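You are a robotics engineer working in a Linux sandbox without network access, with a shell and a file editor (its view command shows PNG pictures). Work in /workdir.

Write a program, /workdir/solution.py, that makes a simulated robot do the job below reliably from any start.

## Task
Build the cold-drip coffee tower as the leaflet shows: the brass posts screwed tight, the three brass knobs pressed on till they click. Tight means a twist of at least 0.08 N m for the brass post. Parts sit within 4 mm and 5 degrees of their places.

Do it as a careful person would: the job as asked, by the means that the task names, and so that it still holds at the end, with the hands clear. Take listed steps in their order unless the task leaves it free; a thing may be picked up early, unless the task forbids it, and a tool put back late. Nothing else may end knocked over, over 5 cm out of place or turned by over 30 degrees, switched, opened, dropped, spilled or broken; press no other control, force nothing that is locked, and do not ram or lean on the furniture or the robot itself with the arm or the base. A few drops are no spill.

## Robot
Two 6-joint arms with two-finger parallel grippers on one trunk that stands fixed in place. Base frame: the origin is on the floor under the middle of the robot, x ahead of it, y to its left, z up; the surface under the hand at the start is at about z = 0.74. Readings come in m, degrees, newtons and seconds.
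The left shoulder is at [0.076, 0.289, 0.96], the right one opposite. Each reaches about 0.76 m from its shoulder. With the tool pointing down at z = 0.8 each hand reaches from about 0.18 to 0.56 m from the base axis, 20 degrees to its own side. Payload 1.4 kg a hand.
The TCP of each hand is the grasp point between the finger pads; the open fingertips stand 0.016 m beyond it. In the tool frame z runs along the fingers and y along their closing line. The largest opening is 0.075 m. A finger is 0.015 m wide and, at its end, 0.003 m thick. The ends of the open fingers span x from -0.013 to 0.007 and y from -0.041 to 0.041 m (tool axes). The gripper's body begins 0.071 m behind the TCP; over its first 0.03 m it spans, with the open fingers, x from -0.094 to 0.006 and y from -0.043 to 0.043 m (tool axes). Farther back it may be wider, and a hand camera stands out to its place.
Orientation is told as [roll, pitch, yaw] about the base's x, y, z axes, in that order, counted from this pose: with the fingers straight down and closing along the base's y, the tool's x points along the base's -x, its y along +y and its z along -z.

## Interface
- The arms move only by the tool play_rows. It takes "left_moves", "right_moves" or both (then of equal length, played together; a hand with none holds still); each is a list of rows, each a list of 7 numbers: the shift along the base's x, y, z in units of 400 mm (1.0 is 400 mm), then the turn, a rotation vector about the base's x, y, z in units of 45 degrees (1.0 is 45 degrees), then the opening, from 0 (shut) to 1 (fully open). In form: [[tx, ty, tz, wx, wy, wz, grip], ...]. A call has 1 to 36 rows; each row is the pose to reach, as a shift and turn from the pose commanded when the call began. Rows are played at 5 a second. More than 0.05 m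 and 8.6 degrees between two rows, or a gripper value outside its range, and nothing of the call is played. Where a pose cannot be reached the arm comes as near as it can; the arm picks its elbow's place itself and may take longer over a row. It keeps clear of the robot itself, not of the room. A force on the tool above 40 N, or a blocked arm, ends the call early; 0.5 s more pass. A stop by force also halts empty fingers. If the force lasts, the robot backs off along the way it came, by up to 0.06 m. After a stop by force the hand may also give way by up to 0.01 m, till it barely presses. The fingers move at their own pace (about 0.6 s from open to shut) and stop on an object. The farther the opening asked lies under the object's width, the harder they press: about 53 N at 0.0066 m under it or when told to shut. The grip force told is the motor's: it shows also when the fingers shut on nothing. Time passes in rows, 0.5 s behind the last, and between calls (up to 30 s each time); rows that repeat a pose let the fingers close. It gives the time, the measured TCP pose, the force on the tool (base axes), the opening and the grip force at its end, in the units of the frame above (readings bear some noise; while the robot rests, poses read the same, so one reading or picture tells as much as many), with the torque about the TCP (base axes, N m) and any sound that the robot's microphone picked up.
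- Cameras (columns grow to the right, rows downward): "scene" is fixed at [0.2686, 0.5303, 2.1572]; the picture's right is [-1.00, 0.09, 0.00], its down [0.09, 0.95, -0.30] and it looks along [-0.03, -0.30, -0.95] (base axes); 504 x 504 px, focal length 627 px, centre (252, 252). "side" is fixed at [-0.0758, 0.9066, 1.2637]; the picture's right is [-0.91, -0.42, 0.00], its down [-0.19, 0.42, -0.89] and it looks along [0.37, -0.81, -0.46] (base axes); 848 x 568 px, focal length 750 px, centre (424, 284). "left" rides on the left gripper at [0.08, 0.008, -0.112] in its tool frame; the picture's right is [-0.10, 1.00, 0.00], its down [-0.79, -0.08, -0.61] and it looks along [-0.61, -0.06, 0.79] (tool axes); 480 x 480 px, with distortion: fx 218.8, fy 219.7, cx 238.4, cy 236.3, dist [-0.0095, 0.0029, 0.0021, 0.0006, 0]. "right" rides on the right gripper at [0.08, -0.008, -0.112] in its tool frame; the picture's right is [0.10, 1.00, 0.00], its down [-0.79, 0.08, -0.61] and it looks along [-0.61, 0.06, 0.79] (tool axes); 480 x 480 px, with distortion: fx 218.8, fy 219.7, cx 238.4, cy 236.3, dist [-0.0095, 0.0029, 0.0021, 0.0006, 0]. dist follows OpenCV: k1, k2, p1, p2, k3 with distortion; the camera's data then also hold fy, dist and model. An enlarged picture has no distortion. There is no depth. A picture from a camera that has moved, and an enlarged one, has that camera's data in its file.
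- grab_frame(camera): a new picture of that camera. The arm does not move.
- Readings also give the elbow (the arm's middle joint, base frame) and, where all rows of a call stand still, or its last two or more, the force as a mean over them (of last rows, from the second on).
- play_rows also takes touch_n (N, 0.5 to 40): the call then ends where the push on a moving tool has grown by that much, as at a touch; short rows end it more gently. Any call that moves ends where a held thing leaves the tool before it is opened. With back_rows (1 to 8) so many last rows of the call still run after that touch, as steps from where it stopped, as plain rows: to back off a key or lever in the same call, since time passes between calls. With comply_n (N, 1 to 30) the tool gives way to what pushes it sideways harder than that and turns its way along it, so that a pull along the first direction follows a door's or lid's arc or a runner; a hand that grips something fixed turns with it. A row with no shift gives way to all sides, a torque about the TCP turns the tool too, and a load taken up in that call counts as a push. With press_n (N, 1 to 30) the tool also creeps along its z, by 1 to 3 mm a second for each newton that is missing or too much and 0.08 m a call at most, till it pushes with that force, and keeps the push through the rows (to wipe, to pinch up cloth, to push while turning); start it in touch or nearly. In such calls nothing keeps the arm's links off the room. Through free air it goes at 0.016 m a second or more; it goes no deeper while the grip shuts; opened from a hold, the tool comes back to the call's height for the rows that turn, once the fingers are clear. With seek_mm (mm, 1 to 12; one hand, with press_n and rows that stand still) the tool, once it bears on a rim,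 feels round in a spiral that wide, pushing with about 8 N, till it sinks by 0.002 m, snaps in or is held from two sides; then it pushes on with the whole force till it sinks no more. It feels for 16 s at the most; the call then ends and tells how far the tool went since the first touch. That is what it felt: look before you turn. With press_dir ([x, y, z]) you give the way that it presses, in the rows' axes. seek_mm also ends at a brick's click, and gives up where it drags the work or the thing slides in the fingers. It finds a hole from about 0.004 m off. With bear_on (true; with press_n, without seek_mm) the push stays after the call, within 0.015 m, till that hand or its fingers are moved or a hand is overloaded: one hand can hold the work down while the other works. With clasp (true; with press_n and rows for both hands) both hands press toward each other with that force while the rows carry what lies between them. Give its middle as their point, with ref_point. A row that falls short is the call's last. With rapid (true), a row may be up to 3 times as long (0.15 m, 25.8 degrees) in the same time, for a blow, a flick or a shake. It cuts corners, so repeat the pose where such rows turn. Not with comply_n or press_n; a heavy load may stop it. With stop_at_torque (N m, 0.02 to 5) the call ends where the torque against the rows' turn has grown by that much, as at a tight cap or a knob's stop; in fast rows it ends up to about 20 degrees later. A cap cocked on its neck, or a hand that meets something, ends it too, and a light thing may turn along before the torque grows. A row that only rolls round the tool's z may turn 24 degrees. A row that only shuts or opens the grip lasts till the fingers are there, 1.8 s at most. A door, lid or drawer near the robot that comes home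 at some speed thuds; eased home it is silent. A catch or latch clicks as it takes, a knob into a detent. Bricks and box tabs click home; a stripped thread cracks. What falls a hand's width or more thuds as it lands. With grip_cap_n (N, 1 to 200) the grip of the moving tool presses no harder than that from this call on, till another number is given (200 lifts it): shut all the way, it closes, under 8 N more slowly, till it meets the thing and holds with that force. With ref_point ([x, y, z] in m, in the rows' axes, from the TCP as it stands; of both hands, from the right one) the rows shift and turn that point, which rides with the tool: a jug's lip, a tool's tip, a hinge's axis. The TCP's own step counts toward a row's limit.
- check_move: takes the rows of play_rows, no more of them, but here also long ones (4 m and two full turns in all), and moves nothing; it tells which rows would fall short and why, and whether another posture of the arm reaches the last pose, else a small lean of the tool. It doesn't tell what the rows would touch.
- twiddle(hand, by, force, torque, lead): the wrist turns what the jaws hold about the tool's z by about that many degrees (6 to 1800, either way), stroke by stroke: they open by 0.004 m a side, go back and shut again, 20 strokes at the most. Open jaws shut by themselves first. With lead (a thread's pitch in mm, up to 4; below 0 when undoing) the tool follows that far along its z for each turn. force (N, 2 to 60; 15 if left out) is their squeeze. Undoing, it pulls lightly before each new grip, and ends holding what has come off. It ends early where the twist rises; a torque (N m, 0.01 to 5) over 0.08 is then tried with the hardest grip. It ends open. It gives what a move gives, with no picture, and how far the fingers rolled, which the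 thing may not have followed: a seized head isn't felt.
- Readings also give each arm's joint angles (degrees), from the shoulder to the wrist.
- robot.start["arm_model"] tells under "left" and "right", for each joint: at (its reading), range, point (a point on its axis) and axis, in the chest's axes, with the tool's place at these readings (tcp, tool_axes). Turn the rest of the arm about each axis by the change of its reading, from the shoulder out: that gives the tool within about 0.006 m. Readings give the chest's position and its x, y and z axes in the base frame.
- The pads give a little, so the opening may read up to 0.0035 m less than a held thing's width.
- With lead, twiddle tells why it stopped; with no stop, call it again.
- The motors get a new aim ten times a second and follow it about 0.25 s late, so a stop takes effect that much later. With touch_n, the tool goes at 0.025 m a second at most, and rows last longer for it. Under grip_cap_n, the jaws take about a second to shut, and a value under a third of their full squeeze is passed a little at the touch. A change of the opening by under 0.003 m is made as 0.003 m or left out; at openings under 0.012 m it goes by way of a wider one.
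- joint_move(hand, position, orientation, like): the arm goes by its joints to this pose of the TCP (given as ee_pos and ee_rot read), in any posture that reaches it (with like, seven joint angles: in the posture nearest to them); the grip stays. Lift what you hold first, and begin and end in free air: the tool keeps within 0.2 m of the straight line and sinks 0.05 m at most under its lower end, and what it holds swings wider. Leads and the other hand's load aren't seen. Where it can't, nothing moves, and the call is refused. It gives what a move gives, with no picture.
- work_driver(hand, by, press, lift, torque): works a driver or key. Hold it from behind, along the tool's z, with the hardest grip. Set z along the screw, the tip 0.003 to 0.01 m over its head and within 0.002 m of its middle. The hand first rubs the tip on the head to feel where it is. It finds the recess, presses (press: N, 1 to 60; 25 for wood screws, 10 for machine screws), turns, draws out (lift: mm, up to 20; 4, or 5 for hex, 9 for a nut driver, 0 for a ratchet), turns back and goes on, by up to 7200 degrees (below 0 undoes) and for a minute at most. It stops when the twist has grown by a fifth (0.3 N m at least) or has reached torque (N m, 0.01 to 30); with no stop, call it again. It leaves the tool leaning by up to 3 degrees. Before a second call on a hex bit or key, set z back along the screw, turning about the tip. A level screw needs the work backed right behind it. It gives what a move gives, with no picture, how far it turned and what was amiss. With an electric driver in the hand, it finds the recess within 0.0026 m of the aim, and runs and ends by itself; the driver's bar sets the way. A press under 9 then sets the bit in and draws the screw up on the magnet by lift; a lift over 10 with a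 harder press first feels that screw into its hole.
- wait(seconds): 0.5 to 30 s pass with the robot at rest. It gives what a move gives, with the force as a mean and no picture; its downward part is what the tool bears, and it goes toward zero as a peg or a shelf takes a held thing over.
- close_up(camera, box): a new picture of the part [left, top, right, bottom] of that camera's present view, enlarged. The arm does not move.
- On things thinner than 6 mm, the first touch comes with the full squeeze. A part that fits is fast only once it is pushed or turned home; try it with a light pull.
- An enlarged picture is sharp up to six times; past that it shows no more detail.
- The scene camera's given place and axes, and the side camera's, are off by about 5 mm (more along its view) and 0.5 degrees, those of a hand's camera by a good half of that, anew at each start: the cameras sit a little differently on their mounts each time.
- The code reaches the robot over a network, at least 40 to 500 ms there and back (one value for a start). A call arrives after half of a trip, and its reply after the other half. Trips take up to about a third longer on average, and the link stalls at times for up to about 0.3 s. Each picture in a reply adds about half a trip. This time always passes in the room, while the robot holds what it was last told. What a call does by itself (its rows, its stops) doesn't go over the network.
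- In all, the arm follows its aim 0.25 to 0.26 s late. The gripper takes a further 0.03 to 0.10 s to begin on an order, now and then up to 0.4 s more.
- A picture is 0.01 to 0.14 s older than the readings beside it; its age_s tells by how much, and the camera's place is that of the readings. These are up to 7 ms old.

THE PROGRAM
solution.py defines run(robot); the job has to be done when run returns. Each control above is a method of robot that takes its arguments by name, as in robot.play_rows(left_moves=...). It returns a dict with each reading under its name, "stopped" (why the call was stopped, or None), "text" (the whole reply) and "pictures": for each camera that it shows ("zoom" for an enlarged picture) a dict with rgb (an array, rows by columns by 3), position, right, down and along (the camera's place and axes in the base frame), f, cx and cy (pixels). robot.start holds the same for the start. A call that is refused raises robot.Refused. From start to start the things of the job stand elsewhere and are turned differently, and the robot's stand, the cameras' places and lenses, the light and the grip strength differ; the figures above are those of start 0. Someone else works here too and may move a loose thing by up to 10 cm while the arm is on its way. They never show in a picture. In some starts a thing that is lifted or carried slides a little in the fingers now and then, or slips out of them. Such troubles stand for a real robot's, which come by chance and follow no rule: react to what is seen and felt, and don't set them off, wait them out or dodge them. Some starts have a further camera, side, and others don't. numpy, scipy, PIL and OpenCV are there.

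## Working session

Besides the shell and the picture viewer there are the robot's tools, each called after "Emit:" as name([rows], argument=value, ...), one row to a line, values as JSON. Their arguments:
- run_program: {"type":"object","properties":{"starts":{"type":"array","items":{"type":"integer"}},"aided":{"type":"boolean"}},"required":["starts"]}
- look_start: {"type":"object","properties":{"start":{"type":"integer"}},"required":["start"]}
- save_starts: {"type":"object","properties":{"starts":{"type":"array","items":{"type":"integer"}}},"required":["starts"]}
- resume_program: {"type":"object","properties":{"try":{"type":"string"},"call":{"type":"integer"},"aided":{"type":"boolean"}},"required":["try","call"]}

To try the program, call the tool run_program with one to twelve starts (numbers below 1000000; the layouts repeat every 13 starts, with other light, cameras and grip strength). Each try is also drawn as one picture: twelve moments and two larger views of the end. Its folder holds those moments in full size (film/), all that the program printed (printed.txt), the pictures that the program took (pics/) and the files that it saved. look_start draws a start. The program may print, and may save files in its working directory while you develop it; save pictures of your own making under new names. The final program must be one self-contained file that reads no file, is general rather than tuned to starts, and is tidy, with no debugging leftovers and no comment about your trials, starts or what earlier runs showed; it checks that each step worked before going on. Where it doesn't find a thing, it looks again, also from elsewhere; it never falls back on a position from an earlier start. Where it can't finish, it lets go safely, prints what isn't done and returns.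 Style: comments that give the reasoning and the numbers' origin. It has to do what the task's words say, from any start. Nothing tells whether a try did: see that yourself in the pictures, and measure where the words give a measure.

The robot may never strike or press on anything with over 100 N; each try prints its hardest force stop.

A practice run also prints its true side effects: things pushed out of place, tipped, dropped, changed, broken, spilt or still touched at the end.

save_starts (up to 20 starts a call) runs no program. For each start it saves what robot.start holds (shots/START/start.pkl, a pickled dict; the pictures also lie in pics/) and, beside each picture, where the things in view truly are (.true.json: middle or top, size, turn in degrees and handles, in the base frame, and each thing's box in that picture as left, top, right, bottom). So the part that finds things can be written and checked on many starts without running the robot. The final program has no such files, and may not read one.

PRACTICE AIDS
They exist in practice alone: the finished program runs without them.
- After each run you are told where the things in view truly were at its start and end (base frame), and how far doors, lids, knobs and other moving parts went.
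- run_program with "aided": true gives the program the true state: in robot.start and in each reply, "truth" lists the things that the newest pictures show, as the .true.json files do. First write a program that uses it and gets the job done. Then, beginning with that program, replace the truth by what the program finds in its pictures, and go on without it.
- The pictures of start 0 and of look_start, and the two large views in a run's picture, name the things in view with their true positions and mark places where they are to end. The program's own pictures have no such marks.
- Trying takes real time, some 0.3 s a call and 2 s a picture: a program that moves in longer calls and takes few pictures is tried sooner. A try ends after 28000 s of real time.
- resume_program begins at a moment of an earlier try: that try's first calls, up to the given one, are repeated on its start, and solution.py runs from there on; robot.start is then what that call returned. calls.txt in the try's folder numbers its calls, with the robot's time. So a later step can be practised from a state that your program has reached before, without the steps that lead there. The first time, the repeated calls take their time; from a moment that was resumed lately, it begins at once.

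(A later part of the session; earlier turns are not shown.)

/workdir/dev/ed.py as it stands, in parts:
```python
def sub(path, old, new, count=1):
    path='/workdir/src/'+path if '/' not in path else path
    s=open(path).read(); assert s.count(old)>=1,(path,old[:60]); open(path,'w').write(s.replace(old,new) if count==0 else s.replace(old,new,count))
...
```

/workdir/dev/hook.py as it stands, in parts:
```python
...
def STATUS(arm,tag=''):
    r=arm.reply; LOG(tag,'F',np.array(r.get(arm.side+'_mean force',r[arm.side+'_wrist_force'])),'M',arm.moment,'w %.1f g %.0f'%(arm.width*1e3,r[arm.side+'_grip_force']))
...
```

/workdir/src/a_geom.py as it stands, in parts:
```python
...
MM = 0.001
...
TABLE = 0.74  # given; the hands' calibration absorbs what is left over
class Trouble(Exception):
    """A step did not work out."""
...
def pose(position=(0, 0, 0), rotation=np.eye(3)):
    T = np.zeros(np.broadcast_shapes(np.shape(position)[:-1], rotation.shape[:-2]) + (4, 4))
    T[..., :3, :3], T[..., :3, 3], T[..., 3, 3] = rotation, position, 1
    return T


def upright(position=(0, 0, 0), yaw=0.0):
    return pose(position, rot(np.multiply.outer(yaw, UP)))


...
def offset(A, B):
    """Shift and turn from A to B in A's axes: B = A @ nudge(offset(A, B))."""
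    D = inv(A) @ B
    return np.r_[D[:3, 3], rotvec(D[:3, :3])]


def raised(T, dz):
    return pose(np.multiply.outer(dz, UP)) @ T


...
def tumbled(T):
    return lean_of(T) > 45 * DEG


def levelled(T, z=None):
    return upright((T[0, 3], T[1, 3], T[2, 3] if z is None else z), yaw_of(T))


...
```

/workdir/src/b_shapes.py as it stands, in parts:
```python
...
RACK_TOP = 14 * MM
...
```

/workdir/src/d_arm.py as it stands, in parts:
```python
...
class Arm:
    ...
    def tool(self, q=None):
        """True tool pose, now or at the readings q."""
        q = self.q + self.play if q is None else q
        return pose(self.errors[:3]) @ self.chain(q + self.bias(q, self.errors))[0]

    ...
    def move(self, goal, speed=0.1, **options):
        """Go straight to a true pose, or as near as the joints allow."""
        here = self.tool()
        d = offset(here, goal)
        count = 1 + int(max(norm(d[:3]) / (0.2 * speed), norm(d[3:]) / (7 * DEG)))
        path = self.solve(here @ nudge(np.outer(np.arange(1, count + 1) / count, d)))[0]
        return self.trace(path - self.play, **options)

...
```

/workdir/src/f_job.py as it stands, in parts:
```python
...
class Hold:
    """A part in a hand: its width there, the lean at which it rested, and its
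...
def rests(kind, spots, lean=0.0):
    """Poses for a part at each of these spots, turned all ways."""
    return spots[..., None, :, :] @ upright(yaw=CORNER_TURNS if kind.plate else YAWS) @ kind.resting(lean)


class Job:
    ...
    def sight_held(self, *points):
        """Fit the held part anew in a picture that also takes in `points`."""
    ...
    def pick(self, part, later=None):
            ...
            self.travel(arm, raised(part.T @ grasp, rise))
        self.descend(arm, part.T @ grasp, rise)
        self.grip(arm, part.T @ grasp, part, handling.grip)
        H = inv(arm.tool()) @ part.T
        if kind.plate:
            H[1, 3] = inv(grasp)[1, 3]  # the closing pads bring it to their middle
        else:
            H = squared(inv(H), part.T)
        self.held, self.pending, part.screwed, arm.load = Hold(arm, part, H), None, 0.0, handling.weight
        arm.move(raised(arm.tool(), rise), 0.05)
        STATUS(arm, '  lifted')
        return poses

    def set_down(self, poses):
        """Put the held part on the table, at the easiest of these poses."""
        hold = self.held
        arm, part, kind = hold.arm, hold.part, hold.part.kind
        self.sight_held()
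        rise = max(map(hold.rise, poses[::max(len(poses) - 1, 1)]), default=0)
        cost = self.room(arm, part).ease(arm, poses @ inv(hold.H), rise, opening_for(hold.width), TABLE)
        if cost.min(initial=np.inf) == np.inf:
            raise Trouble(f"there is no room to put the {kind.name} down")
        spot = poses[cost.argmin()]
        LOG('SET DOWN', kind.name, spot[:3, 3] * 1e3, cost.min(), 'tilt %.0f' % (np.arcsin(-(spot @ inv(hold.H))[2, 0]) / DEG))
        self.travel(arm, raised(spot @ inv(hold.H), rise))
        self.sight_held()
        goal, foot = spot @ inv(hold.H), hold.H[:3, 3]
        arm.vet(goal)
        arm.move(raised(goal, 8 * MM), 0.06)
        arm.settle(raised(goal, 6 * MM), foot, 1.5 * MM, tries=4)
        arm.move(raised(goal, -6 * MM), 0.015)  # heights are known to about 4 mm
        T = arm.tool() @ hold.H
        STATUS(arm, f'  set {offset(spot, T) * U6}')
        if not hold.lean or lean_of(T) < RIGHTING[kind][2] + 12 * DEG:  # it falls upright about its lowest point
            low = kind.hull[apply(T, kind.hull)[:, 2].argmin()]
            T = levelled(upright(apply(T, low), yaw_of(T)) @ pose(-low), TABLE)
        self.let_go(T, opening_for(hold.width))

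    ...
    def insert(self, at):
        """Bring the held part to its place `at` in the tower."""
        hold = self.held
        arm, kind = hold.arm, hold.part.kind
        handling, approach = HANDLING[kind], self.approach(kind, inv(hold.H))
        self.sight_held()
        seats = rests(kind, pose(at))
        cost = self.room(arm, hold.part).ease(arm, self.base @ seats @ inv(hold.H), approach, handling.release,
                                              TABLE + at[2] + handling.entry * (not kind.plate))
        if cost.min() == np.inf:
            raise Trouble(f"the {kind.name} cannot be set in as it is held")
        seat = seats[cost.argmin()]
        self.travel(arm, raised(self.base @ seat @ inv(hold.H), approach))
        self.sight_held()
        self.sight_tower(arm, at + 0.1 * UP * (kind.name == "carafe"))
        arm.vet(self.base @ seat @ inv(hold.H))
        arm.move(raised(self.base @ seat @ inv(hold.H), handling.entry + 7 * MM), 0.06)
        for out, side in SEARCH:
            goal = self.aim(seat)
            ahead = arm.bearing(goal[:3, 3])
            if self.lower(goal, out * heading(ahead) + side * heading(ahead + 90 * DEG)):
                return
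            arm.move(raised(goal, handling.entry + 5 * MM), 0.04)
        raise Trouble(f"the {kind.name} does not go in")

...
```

View /workdir/pics/a.png

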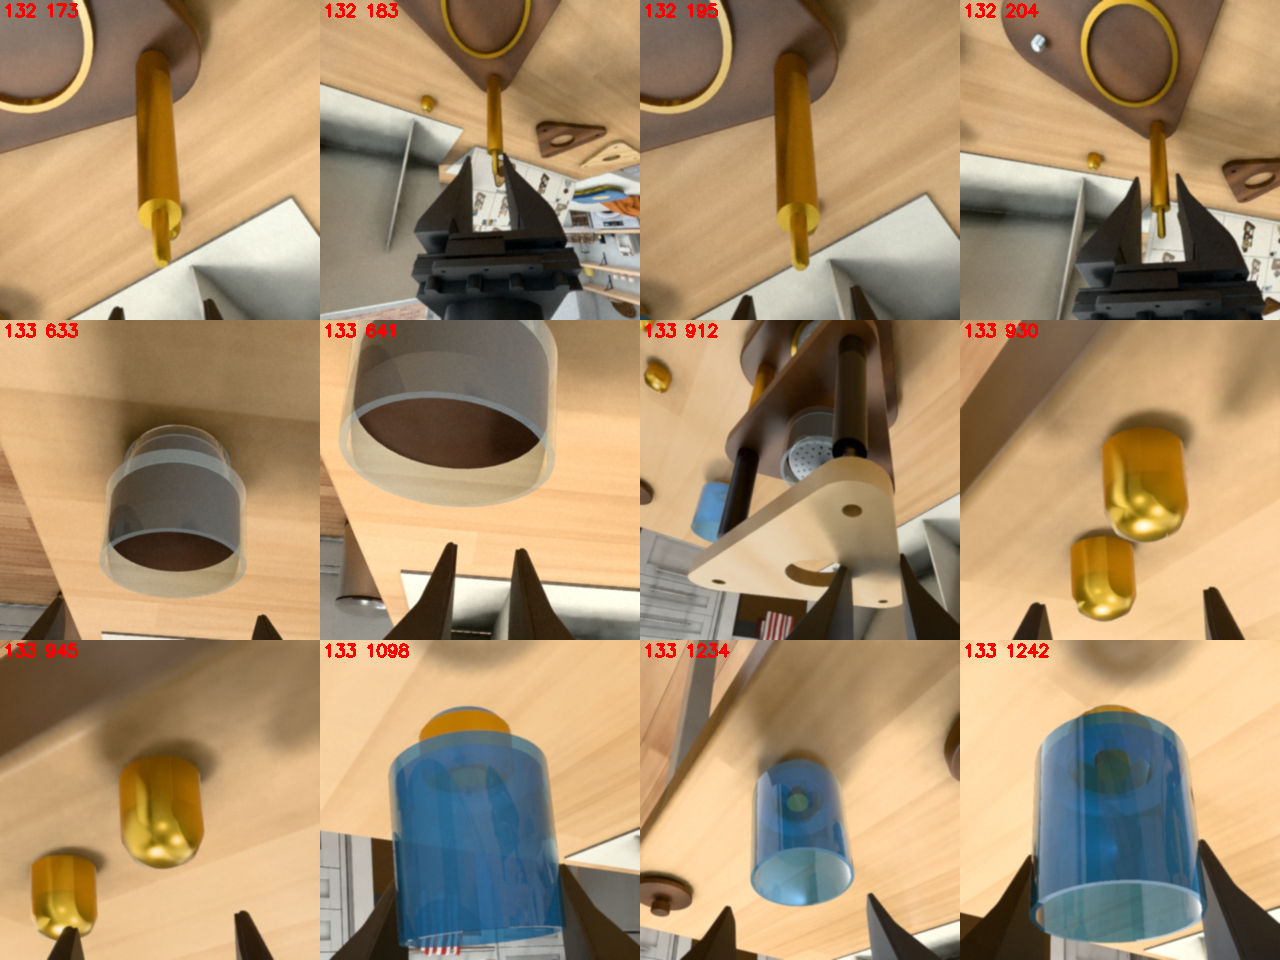

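```bash
cd /workdir; for f in runs/0[23][0469]_start*/log.txt; do grep -B5 "left the tool\|has slipped" $f | grep -v "SETBACK.*lost what\|^--" | sed "s/^/${f:14:3} /" | cut -c1-105 | grep -v "gripped\|locate\|settle"; done | head -70
```

```text
101 [851 1400]   lifted F [ 2.1  2.1 -3.4] M [ 0.02 -0.05  0.02] w 25.6 g 51
101 [853 1401]   held pale shelf 0.61 [-1.35  1.17 -2.47  2.18  0.02 -1.35] w 25.6
101 [853 1401] travel left [509.18 133.79 988.42] gap 30.0 slack 29.623994702740166
101 [854 1405] !! STOPPED stopped in row 6 (left hand): the held thing left the tool; the commanded pose 
101 [1059 1665] PICK knob right cost 0.69 tilt 38 [ 548.29 -243.83  740.  ] lean 0 
101 [1059 1665] travel left [ 94.83 497.06 990.  ] gap 30.0 slack 6.831554874951046
101 [1060 1675] travel right [ 544.14 -238.88  791.62] gap 30.0 slack 52.35940070210233
101 [1072 1693] !! STOPPED stopped in row 4 (right hand): the held thing left the tool; the commanded pos
123 [776 1140] ==== checkpoint 09
123 [776 1140] PICK black post right cost 0.34 tilt 22 [269.31 191.04 754.  ] lean 0 
123 [776 1140] travel right [267.64 186.43 876.7 ] gap 30.0 slack 31.178034167859007
123 [787 1160] !! STOPPED stopped in row 7 (right hand): the held thing left the tool; the commanded posesed: -e expression #1, char 9: unknown option to 's'
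sed: -e expression #1, char 9: unknown option to 's'
sed: -e expression #1, char 9: unknown option to 's'
sed: -e expression #1, char 9: unknown option to 's'
sed: -e expression #1, char 9: unknown option to 's'
sed: -e expression #1, char 9: unknown option to 's'
sed: -e expression #1, char 9: unknown option to 's'
sed: -e expression #1, char 9: unknown option to 's'
sed: -e expression #1, char 9: unknown option to 's'
sed: -e expression #1, char 9: unknown option to 's'
sed: -e expression #1, char 9: unknown option to 's'
sed: -e expression #1, char 9: unknown option to 's'
sed: -e expression #1, char 9: unknown option to 's'
sed: -e expression #1, char 9: unknown option to 's'
sed: -e expression #1, char 9: unknown option to 's'
sed: -e expression #1, char 9: unknown option to 's'
sed: -e expression #1, char 9: unknown option to 's'
sed: -e expression #1, char 9: unknown option to 's'
sed: -e expression #1, char 9: unknown option to 's'
sed: -e expression #1, char 9: unknown option to 's'
sed: -e expression #1, char 9: unknown option to 's'
sed: -e expression #1, char 9: unknown option to 's'
sed: -e expression #1, char 9: unknown option to 's'
sed: -e expression #1, char 9: unknown option to 's'
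sed: -e expression #1, char 9: unknown option to 's'
sed: -e expression #1, char 9: unknown option to 's'
sed: -e expression #1, char 9: unknown option to 's'
sed: -e expression #1, char 9: unknown option to 's'
sed: -e expression #1, char 9: unknown option to 's'
sed: -e expression #1, char 9: unknown option to 's'
sed: -e expression #1, char 9: unknown option to 's'
sed: -e expression #1, char 9: unknown option to 's'
```

```bash
cd /workdir; python3 - <<'E'
import glob,re
for f in sorted(glob.glob('runs/0[23][0469]_start*/log.txt')):
    L=open(f).read().splitlines()
    for i,l in enumerate(L):
        if 'left the tool' in l or 'has slipped' in l or 'SLID' in l:
            j=max(k for k in range(i) if 'PICK' in L[k]); seq=[]
            for x in L[j+1:i]:
                if m:=re.search(r'held \D+ (0\.\d+) \[(.*)\] w (\S+)',x): seq.append('held %s z%.0f w%s'%(m[1],float(m[2].split()[2]),m[3]))
                elif 'travel' in x or 'lifted' in x or 'SET' in x: seq.append(x.split()[2])
            print(f[5:17],L[j].split('PICK')[1].split('cost')[0],seq[-6:],l.split('!!')[1][:26])
E
```

```text
024_start54/  carafe right  ['travel', 'travel', 'lifted', 'held 0.55 z0 w57.2', 'travel']  STOPPED stopped in row 7 
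024_start62/  knob right  ['travel', 'travel', 'lifted', 'held 0.72 z-0 w0.0', 'travel']  STOPPED stopped in row 1 
026_start69/  pale shelf left  ['travel', 'travel', 'lifted', 'held 0.69 z-0 w27.3', 'travel']  STOPPED stopped in row 10
026_start70/  carafe right  ['travel']  STOPPED stopped in row 6 
026_start75/  dark shelf left  ['travel', 'lifted', 'held 0.72 z-1 w20.8', 'travel']  STOPPED stopped in row 5 
029_start101  pale shelf left  ['travel', 'lifted', 'held 0.61 z-2 w25.6', 'travel']  STOPPED stopped in row 6 
029_start101  knob right  ['travel', 'travel']  STOPPED stopped in row 4 
029_start81/  carafe left  ['travel']  STOPPED stopped in row 6 
030_start123  black post right  ['travel', 'travel', 'lifted']  SLID 0.55 0.71 [  0.74  -
030_start123  black post right  ['travel']  STOPPED stopped in row 7 
```

```bash
cd /workdir; python3 - <<'E'
exec(open('dev/ed.py').read())
sub('f_job.py','''        self.held, self.pending, part.screwed, arm.load = Hold(arm, part, H), None, 0.0, handling.weight
        arm.move(raised(arm.tool(), rise), 0.05)
        STATUS(arm, '  lifted')
        return poses
''','''        self.held, self.pending, part.screwed, arm.load = Hold(arm, part, H), None, 0.0, handling.weight
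        stood = part.T
        arm.move(raised(arm.tool(), rise), 0.05)
        STATUS(arm, '  lifted')
        self.sight_held()
        # What has slid far hangs by its top and would soon fall, so it goes back where it stood.
        # Not so a post from the rack: it has length to spare.
        if offset(H, self.held.H)[2] < -12 * MM and not tumbled(stood) and stood[2, 3] < TABLE + RACK_TOP / 2:
            self.set_down(levelled(stood, TABLE) @ upright(yaw=np.zeros(1)))
            raise Trouble(f"the {kind.name} slid in the fingers")
        return poses
''')
sub('f_job.py','''        self.sight_held()
        seats = rests(kind, pose(at))''','''        seats = rests(kind, pose(at))''')
E
grep -n "def squared" -A8 src/f_job.py | head -12
```

```text
129:def squared(grasp, T):
130-    """A round part's pose in tool axes once the pads, closing at `grasp`, have centred and squared it.
131-    Its axes are spun so that x points down as it rests at T, or else away from the hand."""
132-    H, height = inv(grasp), apply(grasp, PAD)[2]
133-    axis = unit(H[:3, 2] * (1, 0, 1))
134-    x = np.cross((0, 1, 0), axis)
135-    x *= np.copysign(1, x @ (UP - 9 * (T @ grasp)[2, :3]))
136-    return pose(apply(H, height * UP) * (1, 0, 1) - height * axis, np.c_[x, np.cross(axis, x), axis])
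137-
```

```bash
cd /workdir; python3 - <<'E'
exec(open('dev/ed.py').read())
sub('f_job.py','''        stood = part.T
''','''        on_table = not tumbled(part.T) and part.T[2, 3] < TABLE + RACK_TOP / 2
''')
sub('f_job.py','''        if offset(H, self.held.H)[2] < -12 * MM and not tumbled(stood) and stood[2, 3] < TABLE + RACK_TOP / 2:
            self.set_down(levelled(stood, TABLE) @ upright(yaw=np.zeros(1)))
''','''        if on_table and offset(H, self.held.H)[2] < -12 * MM:
            self.set_down(levelled(part.T, TABLE)[None])
''')
E
python3 dev/final.py; ./mk.sh; cp -r src src_032
```

```text
2106 lines
attr? fit any 1113
```

Emit:
run_program(starts=[133,132,138,140,141,142,143,144,145,146,147,148])

```text
start 133: the program ran to its end; ended at 1740 s after 1109 calls; force stops 0; side effects: none; picture: runs/032_start133/film.png
truly, at the start (base frame, m): tower base middle [0.494, 0.058, 0.754], turned -94.0 degrees; black post middle [0.421, 0.315, 0.799], turned -100.0 degrees; black post middle [0.413, 0.263, 0.799], turned -100.0 degrees; black post middle [0.404, 0.212, 0.799], turned -100.0 degrees; dark shelf middle [0.637, 0.236, 0.745], turned -80.0 degrees; pale shelf middle [0.62, 0.447, 0.745], turned -157.0 degrees; glass carafe middle [0.627, 0.011, 0.774], turned -62.0 degrees; grounds cup middle [0.486, -0.317, 0.764], turned 130.0 degrees; drip screen middle [0.624, -0.161, 0.75], turned 112.0 degrees; blue water tank middle [0.47, -0.182, 0.779], turned 97.0 degrees; tank lid middle [0.37, -0.273, 0.755], turned -81.0 degrees; brass post middle [0.477, 0.305, 0.81], turned -100.0 degrees; brass knob middle [0.498, -0.082, 0.75], turned -56.0 degrees; brass post middle [0.468, 0.254, 0.81], turned -100.0 degrees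; brass knob middle [0.355, -0.024, 0.75], turned -52.0 degrees; brass post middle [0.459, 0.203, 0.81], turned -100.0 degrees
truly, at the end (base frame, m): tower base middle [0.494, 0.058, 0.754], turned -94.0 degrees; black post middle [0.446, 0.009, 0.903], turned -134.0 degrees; black post middle [0.452, 0.112, 0.903], turned -116.0 degrees; black post middle [0.539, 0.055, 0.903], turned -103.0 degrees; dark shelf middle [0.493, 0.057, 0.853], turned -94.0 degrees; pale shelf middle [0.471, 0.047, 0.935], turned 147.0 degrees; glass carafe middle [0.478, 0.059, 0.793], turned -94.0 degrees; grounds cup middle [0.478, 0.059, 0.864], turned -173.0 degrees; drip screen middle [0.48, 0.06, 0.887], turned 109.0 degrees; blue water tank middle [0.479, 0.06, 0.961], turned 114.0 degrees; tank lid middle [0.479, 0.06, 1.008], turned -54.0 degrees; brass post middle [0.445, 0.009, 0.814], turned -131.0 degrees; brass knob middle [0.446, 0.009, 0.95], turned -38.0 degrees; brass post middle [0.452, 0.113, 0.814], turned -118.0 degrees; brass knob middle [0.539, 0.055, 0.95], turned -25.0 degrees; brass post middle [0.538, 0.055, 0.814], turned -108.0 degrees
Setback: the carafe is not where it was.
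DONE 1728.4 setbacks 1

start 132: the program ran to its end; ended at 1535 s after 1104 calls; force stops 0; side effects: none; picture: runs/032_start132/film.png
truly, at the start (base frame, m): tower base middle [0.434, -0.037, 0.754], turned 67.0 degrees; black post middle [0.346, 0.254, 0.799], turned -115.0 degrees; black post middle [0.324, 0.207, 0.799], turned -115.0 degrees; black post middle [0.302, 0.16, 0.799], turned -115.0 degrees; dark shelf middle [0.549, 0.176, 0.745], turned 171.0 degrees; pale shelf middle [0.534, 0.347, 0.745], turned 148.0 degrees; glass carafe middle [0.34, -0.352, 0.774], turned 107.0 degrees; grounds cup middle [0.477, -0.201, 0.764], turned -159.0 degrees; drip screen middle [0.344, -0.197, 0.75], turned 87.0 degrees; blue water tank middle [0.574, -0.249, 0.779], turned -180.0 degrees; tank lid middle [0.512, -0.378, 0.755], turned 84.0 degrees; brass post middle [0.397, 0.23, 0.81], turned -115.0 degrees; brass knob middle [0.582, -0.065, 0.75], turned -3.0 degrees; brass post middle [0.375, 0.183, 0.81], turned -115.0 degrees; brass knob middle [0.294, -0.086, 0.75], turned 71.0 degrees; brass post middle [0.352, 0.136, 0.81], turned -115.0 degrees
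truly, at the end (base frame, m): tower base middle [0.434, -0.035, 0.754], turned 68.0 degrees; black post middle [0.393, -0.018, 0.903], turned -141.0 degrees; black post middle [0.456, -0.099, 0.903], turned -147.0 degrees; black post middle [0.496, -0.003, 0.903], turned -138.0 degrees; dark shelf middle [0.45, -0.056, 0.853], turned -172.0 degrees; pale shelf middle [0.434, -0.034, 0.935], turned 68.0 degrees; glass carafe middle [0.447, -0.041, 0.792], turned 134.0 degrees; grounds cup middle [0.448, -0.04, 0.864], turned -141.0 degrees; drip screen middle [0.449, -0.04, 0.887], turned 94.0 degrees; blue water tank middle [0.448, -0.04, 0.961], turned -143.0 degrees; tank lid middle [0.448, -0.04, 1.008], turned 132.0 degrees; brass post middle [0.456, -0.1, 0.814], turned -148.0 degrees; brass knob middle [0.393, -0.018, 0.95], turned -17.0 degrees; brass post middle [0.392, -0.018, 0.814], turned -125.0 degrees; brass knob middle [0.496, -0.003, 0.95], turned 109.0 degrees; brass post middle [0.495, -0.003, 0.814], turned -132.0 degrees
Setback: the knob is not where it was.
DONE 1525.2 setbacks 1

start 138: the program ran to its end; ended at 1872 s after 1041 calls; force stops 0; side effects: none; picture: runs/032_start138/film.png
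truly, at the start (base frame, m): tower base middle [0.481, -0.019, 0.754], turned 4.0 degrees; black post middle [0.413, 0.307, 0.799], turned -81.0 degrees; black post middle [0.421, 0.255, 0.799], turned -81.0 degrees; black post middle [0.43, 0.204, 0.799], turned -81.0 degrees; dark shelf middle [0.609, 0.153, 0.745], turned -69.0 degrees; pale shelf middle [0.617, 0.375, 0.745], turned -116.0 degrees; glass carafe middle [0.652, -0.103, 0.774], turned -76.0 degrees; grounds cup middle [0.419, -0.228, 0.764], turned 70.0 degrees; drip screen middle [0.557, -0.163, 0.75], turned 172.0 degrees; blue water tank middle [0.641, -0.33, 0.779], turned -12.0 degrees; tank lid middle [0.575, -0.238, 0.755], turned -174.0 degrees; brass post middle [0.469, 0.315, 0.81], turned -81.0 degrees; brass knob middle [0.417, 0.133, 0.75], turned 173.0 degrees; brass post middle [0.477, 0.264, 0.81], turned -81.0 degrees; brass knob middle [0.452, -0.141, 0.75], turned -157.0 degrees; brass post middle [0.485, 0.213, 0.81], turned -81.0 degrees
truly, at the end (base frame, m): tower base middle [0.48, -0.021, 0.754], turned 0.0 degrees; black post middle [0.48, 0.024, 0.903], turned -121.0 degrees; black post middle [0.428, -0.066, 0.903], turned -120.0 degrees; black post middle [0.532, -0.065, 0.903], turned -130.0 degrees; dark shelf middle [0.479, -0.021, 0.853], turned 0.0 degrees; pale shelf middle [0.467, -0.044, 0.935], turned 120.0 degrees; glass carafe middle [0.479, -0.037, 0.792], turned -74.0 degrees; grounds cup middle [0.478, -0.035, 0.864], turned 90.0 degrees; drip screen middle [0.479, -0.034, 0.887], turned -167.0 degrees; blue water tank middle [0.48, -0.035, 0.961], turned 26.0 degrees; tank lid middle [0.48, -0.035, 1.008], turned -141.0 degrees; brass post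 middle [0.48, 0.024, 0.814], turned -124.0 degrees; brass knob middle [0.532, -0.065, 0.95], turned 141.0 degrees; brass post middle [0.532, -0.066, 0.814], turned -122.0 degrees; brass knob middle [0.428, -0.066, 0.95], turned 153.0 degrees; brass post middle [0.428, -0.066, 0.814], turned -131.0 degrees
DONE 1858.8 setbacks 0

start 140: the program ran to its end; ended at 1320 s after 878 calls; force stops 0; side effects: none; picture: runs/032_start140/film.png
truly, at the start (base frame, m): tower base middle [0.489, 0.122, 0.754], turned -5.0 degrees; black post middle [0.446, 0.414, 0.799], turned -95.0 degrees; black post middle [0.441, 0.362, 0.799], turned -95.0 degrees; black post middle [0.436, 0.311, 0.799], turned -95.0 degrees; dark shelf middle [0.673, 0.218, 0.745], turned -153.0 degrees; pale shelf middle [0.659, 0.444, 0.745], turned 66.0 degrees; glass carafe middle [0.657, -0.07, 0.774], turned -90.0 degrees; grounds cup middle [0.613, 0.07, 0.764], turned 175.0 degrees; drip screen middle [0.463, -0.091, 0.75], turned 166.0 degrees; blue water tank middle [0.464, -0.283, 0.779], turned -40.0 degrees; tank lid middle [0.562, -0.137, 0.755], turned 156.0 degrees; brass post middle [0.502, 0.409, 0.81], turned -95.0 degrees; brass knob middle [0.554, -0.244, 0.75], turned 20.0 degrees; brass post middle [0.497, 0.357, 0.81], turned -95.0 degrees; brass knob middle [0.468, -0.2, 0.75], turned -42.0 degrees; brass post middle [0.492, 0.305, 0.81], turned -95.0 degrees
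truly, at the end (base frame, m): tower base middle [0.491, 0.128, 0.754], turned -9.0 degrees; black post middle [0.445, 0.414, 0.799], turned -95.0 degrees; black post middle [0.44, 0.362, 0.799], turned -95.0 degrees; black post middle [0.436, 0.31, 0.799], turned -95.0 degrees; dark shelf middle [0.673, 0.218, 0.745], turned -153.0 degrees; pale shelf middle [0.659, 0.444, 0.745], turned 66.0 degrees; glass carafe middle [0.657, -0.07, 0.774], turned -90.0 degrees; grounds cup middle [0.494, -0.022, 0.764], turned 165.0 degrees; drip screen middle [0.463, -0.091, 0.75], turned 166.0 degrees; blue water tank middle [0.464, -0.283, 0.779], turned -40.0 degrees; tank lid middle [0.564, -0.101, 0.755], turned 156.0 degrees; brass post middle [0.433, 0.092, 0.814], turned -112.0 degrees; brass knob middle [0.554, -0.244, 0.75], turned 20.0 degrees; brass post middle [0.499, 0.172, 0.814], turned -115.0 degrees; brass knob middle [0.468, -0.2, 0.75], turned -42.0 degrees; brass post middle [0.536, 0.075, 0.814], turned -125.0 degrees
Setback: there is no room to put the cup down.
Setback: there is no room to put the lid down.
Setback: there is no room to put the lid down.
Setback: there is no room to put the lid down.
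Setback: there is no room to put the lid down.
Setback: there is no room to put the lid down.
Setback: there is no room to put the lid down.
Setback: there is no room to put the lid down.
Setback: there is no room to put the lid down.
Setback: there is no room to put the lid down.
Setback: there is no room to put the lid down.
Setback: there is no room to put the lid down.
FAILED at 4 Trouble('there is no room to put the lid down')

start 141: the program ran to its end; ended at 1340 s after 925 calls; force stops 0; side effects: none; picture: runs/032_start141/film.png
truly, at the start (base frame, m): tower base middle [0.446, 0.15, 0.754], turned -95.0 degrees; black post middle [0.34, 0.398, 0.799], turned -91.0 degrees; black post middle [0.339, 0.346, 0.799], turned -91.0 degrees; black post middle [0.339, 0.294, 0.799], turned -91.0 degrees; dark shelf middle [0.564, 0.339, 0.745], turned -63.0 degrees; pale shelf middle [0.532, 0.567, 0.745], turned 27.0 degrees; glass carafe middle [0.401, 0.024, 0.774], turned -180.0 degrees; grounds cup middle [0.595, 0.01, 0.764], turned -18.0 degrees; drip screen middle [0.592, -0.086, 0.75], turned 34.0 degrees; blue water tank middle [0.544, -0.212, 0.779], turned -109.0 degrees; tank lid middle [0.431, -0.228, 0.755], turned 178.0 degrees; brass post middle [0.396, 0.397, 0.81], turned -91.0 degrees; brass knob middle [0.324, -0.033, 0.75], turned 71.0 degrees; brass post middle [0.395, 0.345, 0.81], turned -91.0 degrees; brass knob middle [0.335, 0.07, 0.75], turned -30.0 degrees; brass post middle [0.395, 0.293, 0.81], turned -91.0 degrees
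truly, at the end (base frame, m): tower base middle [0.446, 0.15, 0.754], turned -96.0 degrees; black post middle [0.406, 0.207, 0.903], turned -126.0 degrees; black post middle [0.49, 0.146, 0.903], turned -106.0 degrees; black post middle [0.396, 0.103, 0.903], turned -117.0 degrees; dark shelf middle [0.446, 0.151, 0.853], turned -96.0 degrees; pale shelf middle [0.446, 0.151, 0.935], turned -96.0 degrees; glass carafe middle [0.43, 0.153, 0.793], turned -151.0 degrees; grounds cup middle [0.432, 0.154, 0.864], turned 4.0 degrees; drip screen middle [0.433, 0.154, 0.887], turned 68.0 degrees; blue water tank middle [0.432, 0.153, 0.961], turned -66.0 degrees; tank lid middle [0.433, 0.152, 1.008], turned -147.0 degrees; brass post middle [0.396, 0.103, 0.814], turned -118.0 degrees; brass post middle [0.406, 0.207, 0.814], turned -118.0 degrees; brass knob middle [0.396, 0.103, 0.95], turned -26.0 degrees; brass post middle [0.49, 0.146, 0.814], turned -117.0 degrees; brass knob middle [0.406, 0.207, 0.95], turned -5.0 degrees
DONE 1330.7 setbacks 0

start 142: the program ran to its end; ended at 1514 s after 990 calls; force stops 0; side effects: none; picture: runs/032_start142/film.png
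truly, at the start (base frame, m): tower base middle [0.44, -0.093, 0.754], turned -166.0 degrees; black post middle [0.316, 0.195, 0.799], turned -94.0 degrees; black post middle [0.312, 0.143, 0.799], turned -94.0 degrees; black post middle [0.309, 0.091, 0.799], turned -94.0 degrees; dark shelf middle [0.481, 0.1, 0.745], turned 99.0 degrees; pale shelf middle [0.51, 0.264, 0.745], turned -171.0 degrees; glass carafe middle [0.421, -0.239, 0.774], turned 151.0 degrees; grounds cup middle [0.542, -0.253, 0.764], turned -80.0 degrees; drip screen middle [0.565, -0.471, 0.75], turned -125.0 degrees; blue water tank middle [0.334, -0.465, 0.779], turned 105.0 degrees; tank lid middle [0.37, -0.34, 0.755], turned 52.0 degrees; brass post middle [0.372, 0.191, 0.81], turned -94.0 degrees; brass knob middle [0.588, -0.11, 0.75], turned -157.0 degrees; brass post middle [0.368, 0.139, 0.81], turned -94.0 degrees; brass knob middle [0.521, -0.326, 0.75], turned 110.0 degrees; brass post middle [0.365, 0.087, 0.81], turned -94.0 degrees
truly, at the end (base frame, m): tower base middle [0.439, -0.092, 0.754], turned -167.0 degrees; black post middle [0.379, -0.06, 0.903], turned -72.0 degrees; black post middle [0.45, -0.135, 0.903], turned -151.0 degrees; black post middle [0.48, -0.036, 0.903], turned -123.0 degrees; dark shelf middle [0.421, -0.073, 0.853], turned 73.0 degrees; pale shelf middle [0.44, -0.091, 0.935], turned -166.0 degrees; glass carafe middle [0.435, -0.078, 0.792], turned -115.0 degrees; grounds cup middle [0.435, -0.076, 0.864], turned -67.0 degrees; drip screen middle [0.437, -0.076, 0.887], turned -91.0 degrees; blue water tank middle [0.437, -0.076, 0.961], turned 179.0 degrees; tank lid middle [0.437, -0.075, 1.008], turned 96.0 degrees; brass post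 middle [0.378, -0.06, 0.814], turned -137.0 degrees; brass knob middle [0.379, -0.06, 0.95], turned -162.0 degrees; brass post middle [0.45, -0.135, 0.814], turned -149.0 degrees; brass knob middle [0.48, -0.036, 0.95], turned 145.0 degrees; brass post middle [0.479, -0.036, 0.814], turned -137.0 degrees
DONE 1502.8 setbacks 0

start 143: the program ran to its end; ended at 1886 s after 1068 calls; force stops 0; side effects: none; picture: runs/032_start143/film.png
truly, at the start (base frame, m): tower base middle [0.308, -0.094, 0.754], turned 64.0 degrees; black post middle [0.188, 0.302, 0.799], turned -92.0 degrees; black post middle [0.186, 0.25, 0.799], turned -92.0 degrees; black post middle [0.185, 0.198, 0.799], turned -92.0 degrees; dark shelf middle [0.37, 0.17, 0.745], turned -176.0 degrees; pale shelf middle [0.286, 0.441, 0.745], turned 53.0 degrees; glass carafe middle [0.236, -0.331, 0.774], turned 2.0 degrees; grounds cup middle [0.45, -0.286, 0.764], turned -176.0 degrees; drip screen middle [0.197, 0.055, 0.75], turned 93.0 degrees; blue water tank middle [0.406, -0.392, 0.779], turned -61.0 degrees; tank lid middle [0.333, -0.257, 0.755], turned -114.0 degrees; brass post middle [0.244, 0.301, 0.81], turned -92.0 degrees; brass knob middle [0.33, 0.051, 0.75], turned 123.0 degrees; brass post middle [0.242, 0.249, 0.81], turned -92.0 degrees; brass knob middle [0.187, -0.199, 0.75], turned -114.0 degrees; brass post middle [0.241, 0.197, 0.81], turned -92.0 degrees
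truly, at the end (base frame, m): tower base middle [0.308, -0.093, 0.754], turned 64.0 degrees; black post middle [0.371, -0.066, 0.903], turned 102.0 degrees; black post middle [0.326, -0.16, 0.903], turned -97.0 degrees; black post middle [0.267, -0.074, 0.903], turned 93.0 degrees; dark shelf middle [0.322, -0.115, 0.853], turned -176.0 degrees; pale shelf middle [0.334, -0.092, 0.935], turned -56.0 degrees; glass carafe middle [0.32, -0.1, 0.792], turned -3.0 degrees; grounds cup middle [0.321, -0.1, 0.864], turned -131.0 degrees; drip screen middle [0.321, -0.101, 0.887], turned 18.0 degrees; blue water tank middle [0.32, -0.101, 0.961], turned -7.0 degrees; tank lid middle [0.321, -0.101, 1.008], turned -101.0 degrees; brass post middle [0.267, -0.074, 0.814], turned -113.0 degrees; brass knob middle [0.371, -0.066, 0.95], turned 129.0 degrees; brass post middle [0.326, -0.16, 0.814], turned -179.0 degrees; brass knob middle [0.267, -0.074, 0.95], turned -31.0 degrees; brass post middle [0.371, -0.066, 0.814], turned -138.0 degrees
DONE 1874.6 setbacks 0

start 144: the program ran to its end; ended at 1704 s after 1021 calls; force stops 0; side effects: none; picture: runs/032_start144/film.png
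truly, at the start (base frame, m): tower base middle [0.403, 0.066, 0.754], turned 22.0 degrees; black post middle [0.394, 0.329, 0.799], turned -96.0 degrees; black post middle [0.389, 0.277, 0.799], turned -96.0 degrees; black post middle [0.384, 0.225, 0.799], turned -96.0 degrees; dark shelf middle [0.614, 0.216, 0.745], turned -69.0 degrees; pale shelf middle [0.636, 0.39, 0.745], turned -84.0 degrees; glass carafe middle [0.646, -0.049, 0.774], turned 85.0 degrees; grounds cup middle [0.553, -0.002, 0.764], turned -71.0 degrees; drip screen middle [0.486, -0.355, 0.75], turned 105.0 degrees; blue water tank middle [0.478, -0.152, 0.779], turned -49.0 degrees; tank lid middle [0.551, -0.264, 0.755], turned 121.0 degrees; brass post middle [0.45, 0.323, 0.81], turned -96.0 degrees; brass knob middle [0.658, -0.201, 0.75], turned 4.0 degrees; brass post middle [0.445, 0.272, 0.81], turned -96.0 degrees; brass knob middle [0.577, -0.073, 0.75], turned 61.0 degrees; brass post middle [0.44, 0.22, 0.81], turned -96.0 degrees
truly, at the end (base frame, m): tower base middle [0.407, 0.075, 0.754], turned 15.0 degrees; black post middle [0.368, 0.018, 0.903], turned -141.0 degrees; black post middle [0.396, 0.118, 0.903], turned -121.0 degrees; black post middle [0.469, 0.044, 0.903], turned -100.0 degrees; dark shelf middle [0.426, 0.056, 0.853], turned -105.0 degrees; pale shelf middle [0.425, 0.055, 0.935], turned -105.0 degrees; glass carafe middle [0.411, 0.059, 0.792], turned 129.0 degrees; grounds cup middle [0.411, 0.061, 0.864], turned -67.0 degrees; drip screen middle [0.412, 0.061, 0.887], turned 160.0 degrees; blue water tank middle [0.411, 0.06, 0.961], turned -9.0 degrees; tank lid middle [0.411, 0.059, 1.008], turned 167.0 degrees; brass post middle [0.469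, 0.044, 0.814], turned -126.0 degrees; brass knob middle [0.396, 0.118, 0.95], turned 39.0 degrees; brass post middle [0.396, 0.118, 0.814], turned -108.0 degrees; brass knob middle [0.469, 0.044, 0.95], turned 107.0 degrees; brass post middle [0.369, 0.018, 0.814], turned -132.0 degrees
Setback: the tank is not where it was.
DONE 1691.0 setbacks 1

start 145: the program ran to its end; ended at 1844 s after 1179 calls; force stops 0; side effects: none; picture: runs/032_start145/film.png
truly, at the start (base frame, m): tower base middle [0.434, -0.037, 0.754], turned 67.0 degrees; black post middle [0.346, 0.254, 0.799], turned -115.0 degrees; black post middle [0.324, 0.207, 0.799], turned -115.0 degrees; black post middle [0.302, 0.16, 0.799], turned -115.0 degrees; dark shelf middle [0.549, 0.176, 0.745], turned 171.0 degrees; pale shelf middle [0.534, 0.347, 0.745], turned 148.0 degrees; glass carafe middle [0.34, -0.352, 0.774], turned 107.0 degrees; grounds cup middle [0.477, -0.201, 0.764], turned -159.0 degrees; drip screen middle [0.344, -0.197, 0.75], turned 87.0 degrees; blue water tank middle [0.574, -0.249, 0.779], turned -180.0 degrees; tank lid middle [0.512, -0.378, 0.755], turned 84.0 degrees; brass post middle [0.397, 0.23, 0.81], turned -115.0 degrees; brass knob middle [0.582, -0.065, 0.75], turned -3.0 degrees; brass post middle [0.375, 0.183, 0.81], turned -115.0 degrees; brass knob middle [0.294, -0.086, 0.75], turned 71.0 degrees; brass post middle [0.352, 0.136, 0.81], turned -115.0 degrees
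truly, at the end (base frame, m): tower base middle [0.431, -0.039, 0.754], turned 63.0 degrees; black post middle [0.391, -0.019, 0.903], turned -140.0 degrees; black post middle [0.447, -0.105, 0.903], turned -154.0 degrees; black post middle [0.495, -0.013, 0.903], turned -143.0 degrees; dark shelf middle [0.444, -0.061, 0.853], turned -177.0 degrees; pale shelf middle [0.43, -0.039, 0.935], turned 63.0 degrees; glass carafe middle [0.443, -0.047, 0.792], turned -128.0 degrees; grounds cup middle [0.444, -0.045, 0.864], turned -136.0 degrees; drip screen middle [0.444, -0.044, 0.887], turned 99.0 degrees; blue water tank middle [0.443, -0.045, 0.961], turned -147.0 degrees; tank lid middle [0.443, -0.046, 1.008], turned 128.0 degrees; brass post middle [0.391, -0.018, 0.814], turned -142.0 degrees; brass knob middle [0.391, -0.019, 0.95], turned 17.0 degrees; brass post middle [0.447, -0.106, 0.814], turned -144.0 degrees; brass knob middle [0.495, -0.013, 0.95], turned 105.0 degrees; brass post middle [0.494, -0.014, 0.814], turned -152.0 degrees
Setback: the right hand has lost what it held.
DONE 1833.1 setbacks 1

start 146: the program ran to its end; ended at 715 s after 517 calls; force stops 0; side effects: none; picture: runs/032_start146/film.png
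truly, at the start (base frame, m): tower base middle [0.494, 0.058, 0.754], turned -94.0 degrees; black post middle [0.421, 0.315, 0.799], turned -100.0 degrees; black post middle [0.413, 0.263, 0.799], turned -100.0 degrees; black post middle [0.404, 0.212, 0.799], turned -100.0 degrees; dark shelf middle [0.637, 0.236, 0.745], turned -80.0 degrees; pale shelf middle [0.62, 0.447, 0.745], turned -157.0 degrees; glass carafe middle [0.627, 0.011, 0.774], turned -62.0 degrees; grounds cup middle [0.486, -0.317, 0.764], turned 130.0 degrees; drip screen middle [0.624, -0.161, 0.75], turned 112.0 degrees; blue water tank middle [0.47, -0.182, 0.779], turned 97.0 degrees; tank lid middle [0.37, -0.273, 0.755], turned -81.0 degrees; brass post middle [0.477, 0.305, 0.81], turned -100.0 degrees; brass knob middle [0.498, -0.082, 0.75], turned -56.0 degrees; brass post middle [0.468, 0.254, 0.81], turned -100.0 degrees; brass knob middle [0.355, -0.024, 0.75], turned -52.0 degrees; brass post middle [0.459, 0.203, 0.81], turned -100.0 degrees
truly, at the end (base frame, m): tower base middle [0.49, 0.061, 0.754], turned -94.0 degrees; black post middle [0.413, 0.316, 0.8], turned -98.0 degrees; black post middle [0.413, 0.263, 0.799], turned -100.0 degrees; black post middle [0.404, 0.212, 0.799], turned -100.0 degrees; dark shelf middle [0.637, 0.236, 0.745], turned -80.0 degrees; pale shelf middle [0.62, 0.447, 0.745], turned -157.0 degrees; glass carafe middle [0.627, 0.011, 0.774], turned -62.0 degrees; grounds cup middle [0.486, -0.317, 0.764], turned 130.0 degrees; drip screen middle [0.624, -0.161, 0.75], turned 112.0 degrees; blue water tank middle [0.47, -0.182, 0.779], turned 97.0 degrees; tank lid middle [0.37, -0.273, 0.755], turned -81.0 degrees; brass post middle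 [0.441, 0.311, 0.806], turned -108.0 degrees; brass knob middle [0.498, -0.082, 0.75], turned -56.0 degrees; brass post middle [0.449, 0.116, 0.814], turned -108.0 degrees; brass knob middle [0.355, -0.024, 0.75], turned -52.0 degrees; brass post middle [0.535, 0.058, 0.814], turned -115.0 degrees
Setback: the brass post has slipped from the fingers.
Setback: no grasp of the brass post suits both its places.
Setback: no grasp of the brass post suits both its places.
Setback: no grasp of the brass post suits both its places.
Setback: no grasp of the brass post suits both its places.
Setback: no grasp of the brass post suits both its places.
Setback: no grasp of the brass post suits both its places.
Setback: no grasp of the brass post suits both its places.
Setback: no grasp of the brass post suits both its places.
Setback: no grasp of the brass post suits both its places.
Setback: no grasp of the brass post suits both its places.
Setback: no grasp of the brass post suits both its places.
Setback: no grasp of the brass post suits both its places.
FAILED at 3 Trouble('no grasp of the brass post suits both its places')

start 147: the program ran to its end; ended at 1490 s after 1013 calls; force stops 0; side effects: none; picture: runs/032_start147/film.png
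truly, at the start (base frame, m): tower base middle [0.41, -0.037, 0.754], turned 9.0 degrees; black post middle [0.385, 0.211, 0.799], turned -113.0 degrees; black post middle [0.365, 0.163, 0.799], turned -113.0 degrees; black post middle [0.345, 0.115, 0.799], turned -113.0 degrees; dark shelf middle [0.605, 0.134, 0.745], turned -74.0 degrees; pale shelf middle [0.598, 0.325, 0.745], turned 95.0 degrees; glass carafe middle [0.579, -0.439, 0.774], turned 22.0 degrees; grounds cup middle [0.484, -0.19, 0.764], turned -79.0 degrees; drip screen middle [0.612, -0.166, 0.75], turned 146.0 degrees; blue water tank middle [0.544, -0.289, 0.779], turned -135.0 degrees; tank lid middle [0.425, -0.291, 0.755], turned -19.0 degrees; brass post middle [0.437, 0.189, 0.81], turned -113.0 degrees; brass knob middle [0.586, -0.027, 0.75], turned 61.0 degrees; brass post middle [0.417, 0.141, 0.81], turned -113.0 degrees; brass knob middle [0.452, -0.436, 0.75], turned 18.0 degrees; brass post middle [0.397, 0.093, 0.81], turned -113.0 degrees
truly, at the end (base frame, m): tower base middle [0.41, -0.037, 0.754], turned 9.0 degrees; black post middle [0.366, -0.09, 0.903], turned -153.0 degrees; black post middle [0.403, 0.007, 0.903], turned -113.0 degrees; black post middle [0.468, -0.074, 0.903], turned -144.0 degrees; dark shelf middle [0.425, -0.058, 0.853], turned -111.0 degrees; pale shelf middle [0.409, -0.037, 0.935], turned 9.0 degrees; glass carafe middle [0.411, -0.053, 0.792], turned 72.0 degrees; grounds cup middle [0.412, -0.051, 0.864], turned -48.0 degrees; drip screen middle [0.413, -0.051, 0.887], turned 165.0 degrees; blue water tank middle [0.413, -0.052, 0.961], turned -105.0 degrees; tank lid middle [0.412, -0.052, 1.008], turned 10.0 degrees; brass post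 middle [0.366, -0.09, 0.814], turned -140.0 degrees; brass knob middle [0.403, 0.007, 0.95], turned 42.0 degrees; brass post middle [0.403, 0.007, 0.814], turned -139.0 degrees; brass knob middle [0.468, -0.074, 0.95], turned 69.0 degrees; brass post middle [0.468, -0.074, 0.814], turned -140.0 degrees
Setback: the knob is not where it was.
DONE 1479.8 setbacks 1

start 148: the program ran to its end; ended at 1398 s after 1011 calls; force stops 0; side effects: none; picture: runs/032_start148/film.png
truly, at the start (base frame, m): tower base middle [0.407, -0.062, 0.754], turned 131.0 degrees; black post middle [0.394, 0.203, 0.799], turned -91.0 degrees; black post middle [0.393, 0.151, 0.799], turned -91.0 degrees; black post middle [0.391, 0.099, 0.799], turned -91.0 degrees; dark shelf middle [0.604, 0.008, 0.745], turned -111.0 degrees; pale shelf middle [0.578, 0.255, 0.745], turned -108.0 degrees; glass carafe middle [0.633, -0.234, 0.774], turned 36.0 degrees; grounds cup middle [0.485, -0.261, 0.764], turned 24.0 degrees; drip screen middle [0.429, -0.345, 0.75], turned 75.0 degrees; blue water tank middle [0.622, -0.457, 0.779], turned 84.0 degrees; tank lid middle [0.452, -0.472, 0.755], turned -16.0 degrees; brass post middle [0.45, 0.201, 0.81], turned -91.0 degrees; brass knob middle [0.37, -0.303, 0.75], turned 108.0 degrees; brass post middle [0.449, 0.149, 0.81], turned -91.0 degrees; brass knob middle [0.607, -0.309, 0.75], turned 61.0 degrees; brass post middle [0.447, 0.097, 0.81], turned -91.0 degrees
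truly, at the end (base frame, m): tower base middle [0.405, -0.062, 0.754], turned 128.0 degrees; black post middle [0.409, 0.006, 0.903], turned -123.0 degrees; black post middle [0.37, -0.09, 0.903], turned -101.0 degrees; black post middle [0.473, -0.075, 0.903], turned -112.0 degrees; dark shelf middle [0.431, -0.059, 0.853], turned -112.0 degrees; pale shelf middle [0.431, -0.059, 0.935], turned -112.0 degrees; glass carafe middle [0.416, -0.054, 0.792], turned 63.0 degrees; grounds cup middle [0.417, -0.054, 0.864], turned 53.0 degrees; drip screen middle [0.417, -0.053, 0.887], turned 124.0 degrees; blue water tank middle [0.417, -0.053, 0.961], turned 143.0 degrees; tank lid middle [0.417, -0.053, 1.008], turned 43.0 degrees; brass post middle [0.409, 0.006, 0.814], turned -123.0 degrees; brass knob middle [0.37, -0.09, 0.95], turned 146.0 degrees; brass post middle [0.37, -0.09, 0.814], turned -131.0 degrees; brass knob middle [0.409, 0.006, 0.95], turned 99.0 degrees; brass post middle [0.473, -0.075, 0.814], turned -132.0 degrees
Setback: the pale shelf is not where it was.
DONE 1387.8 setbacks 1
```

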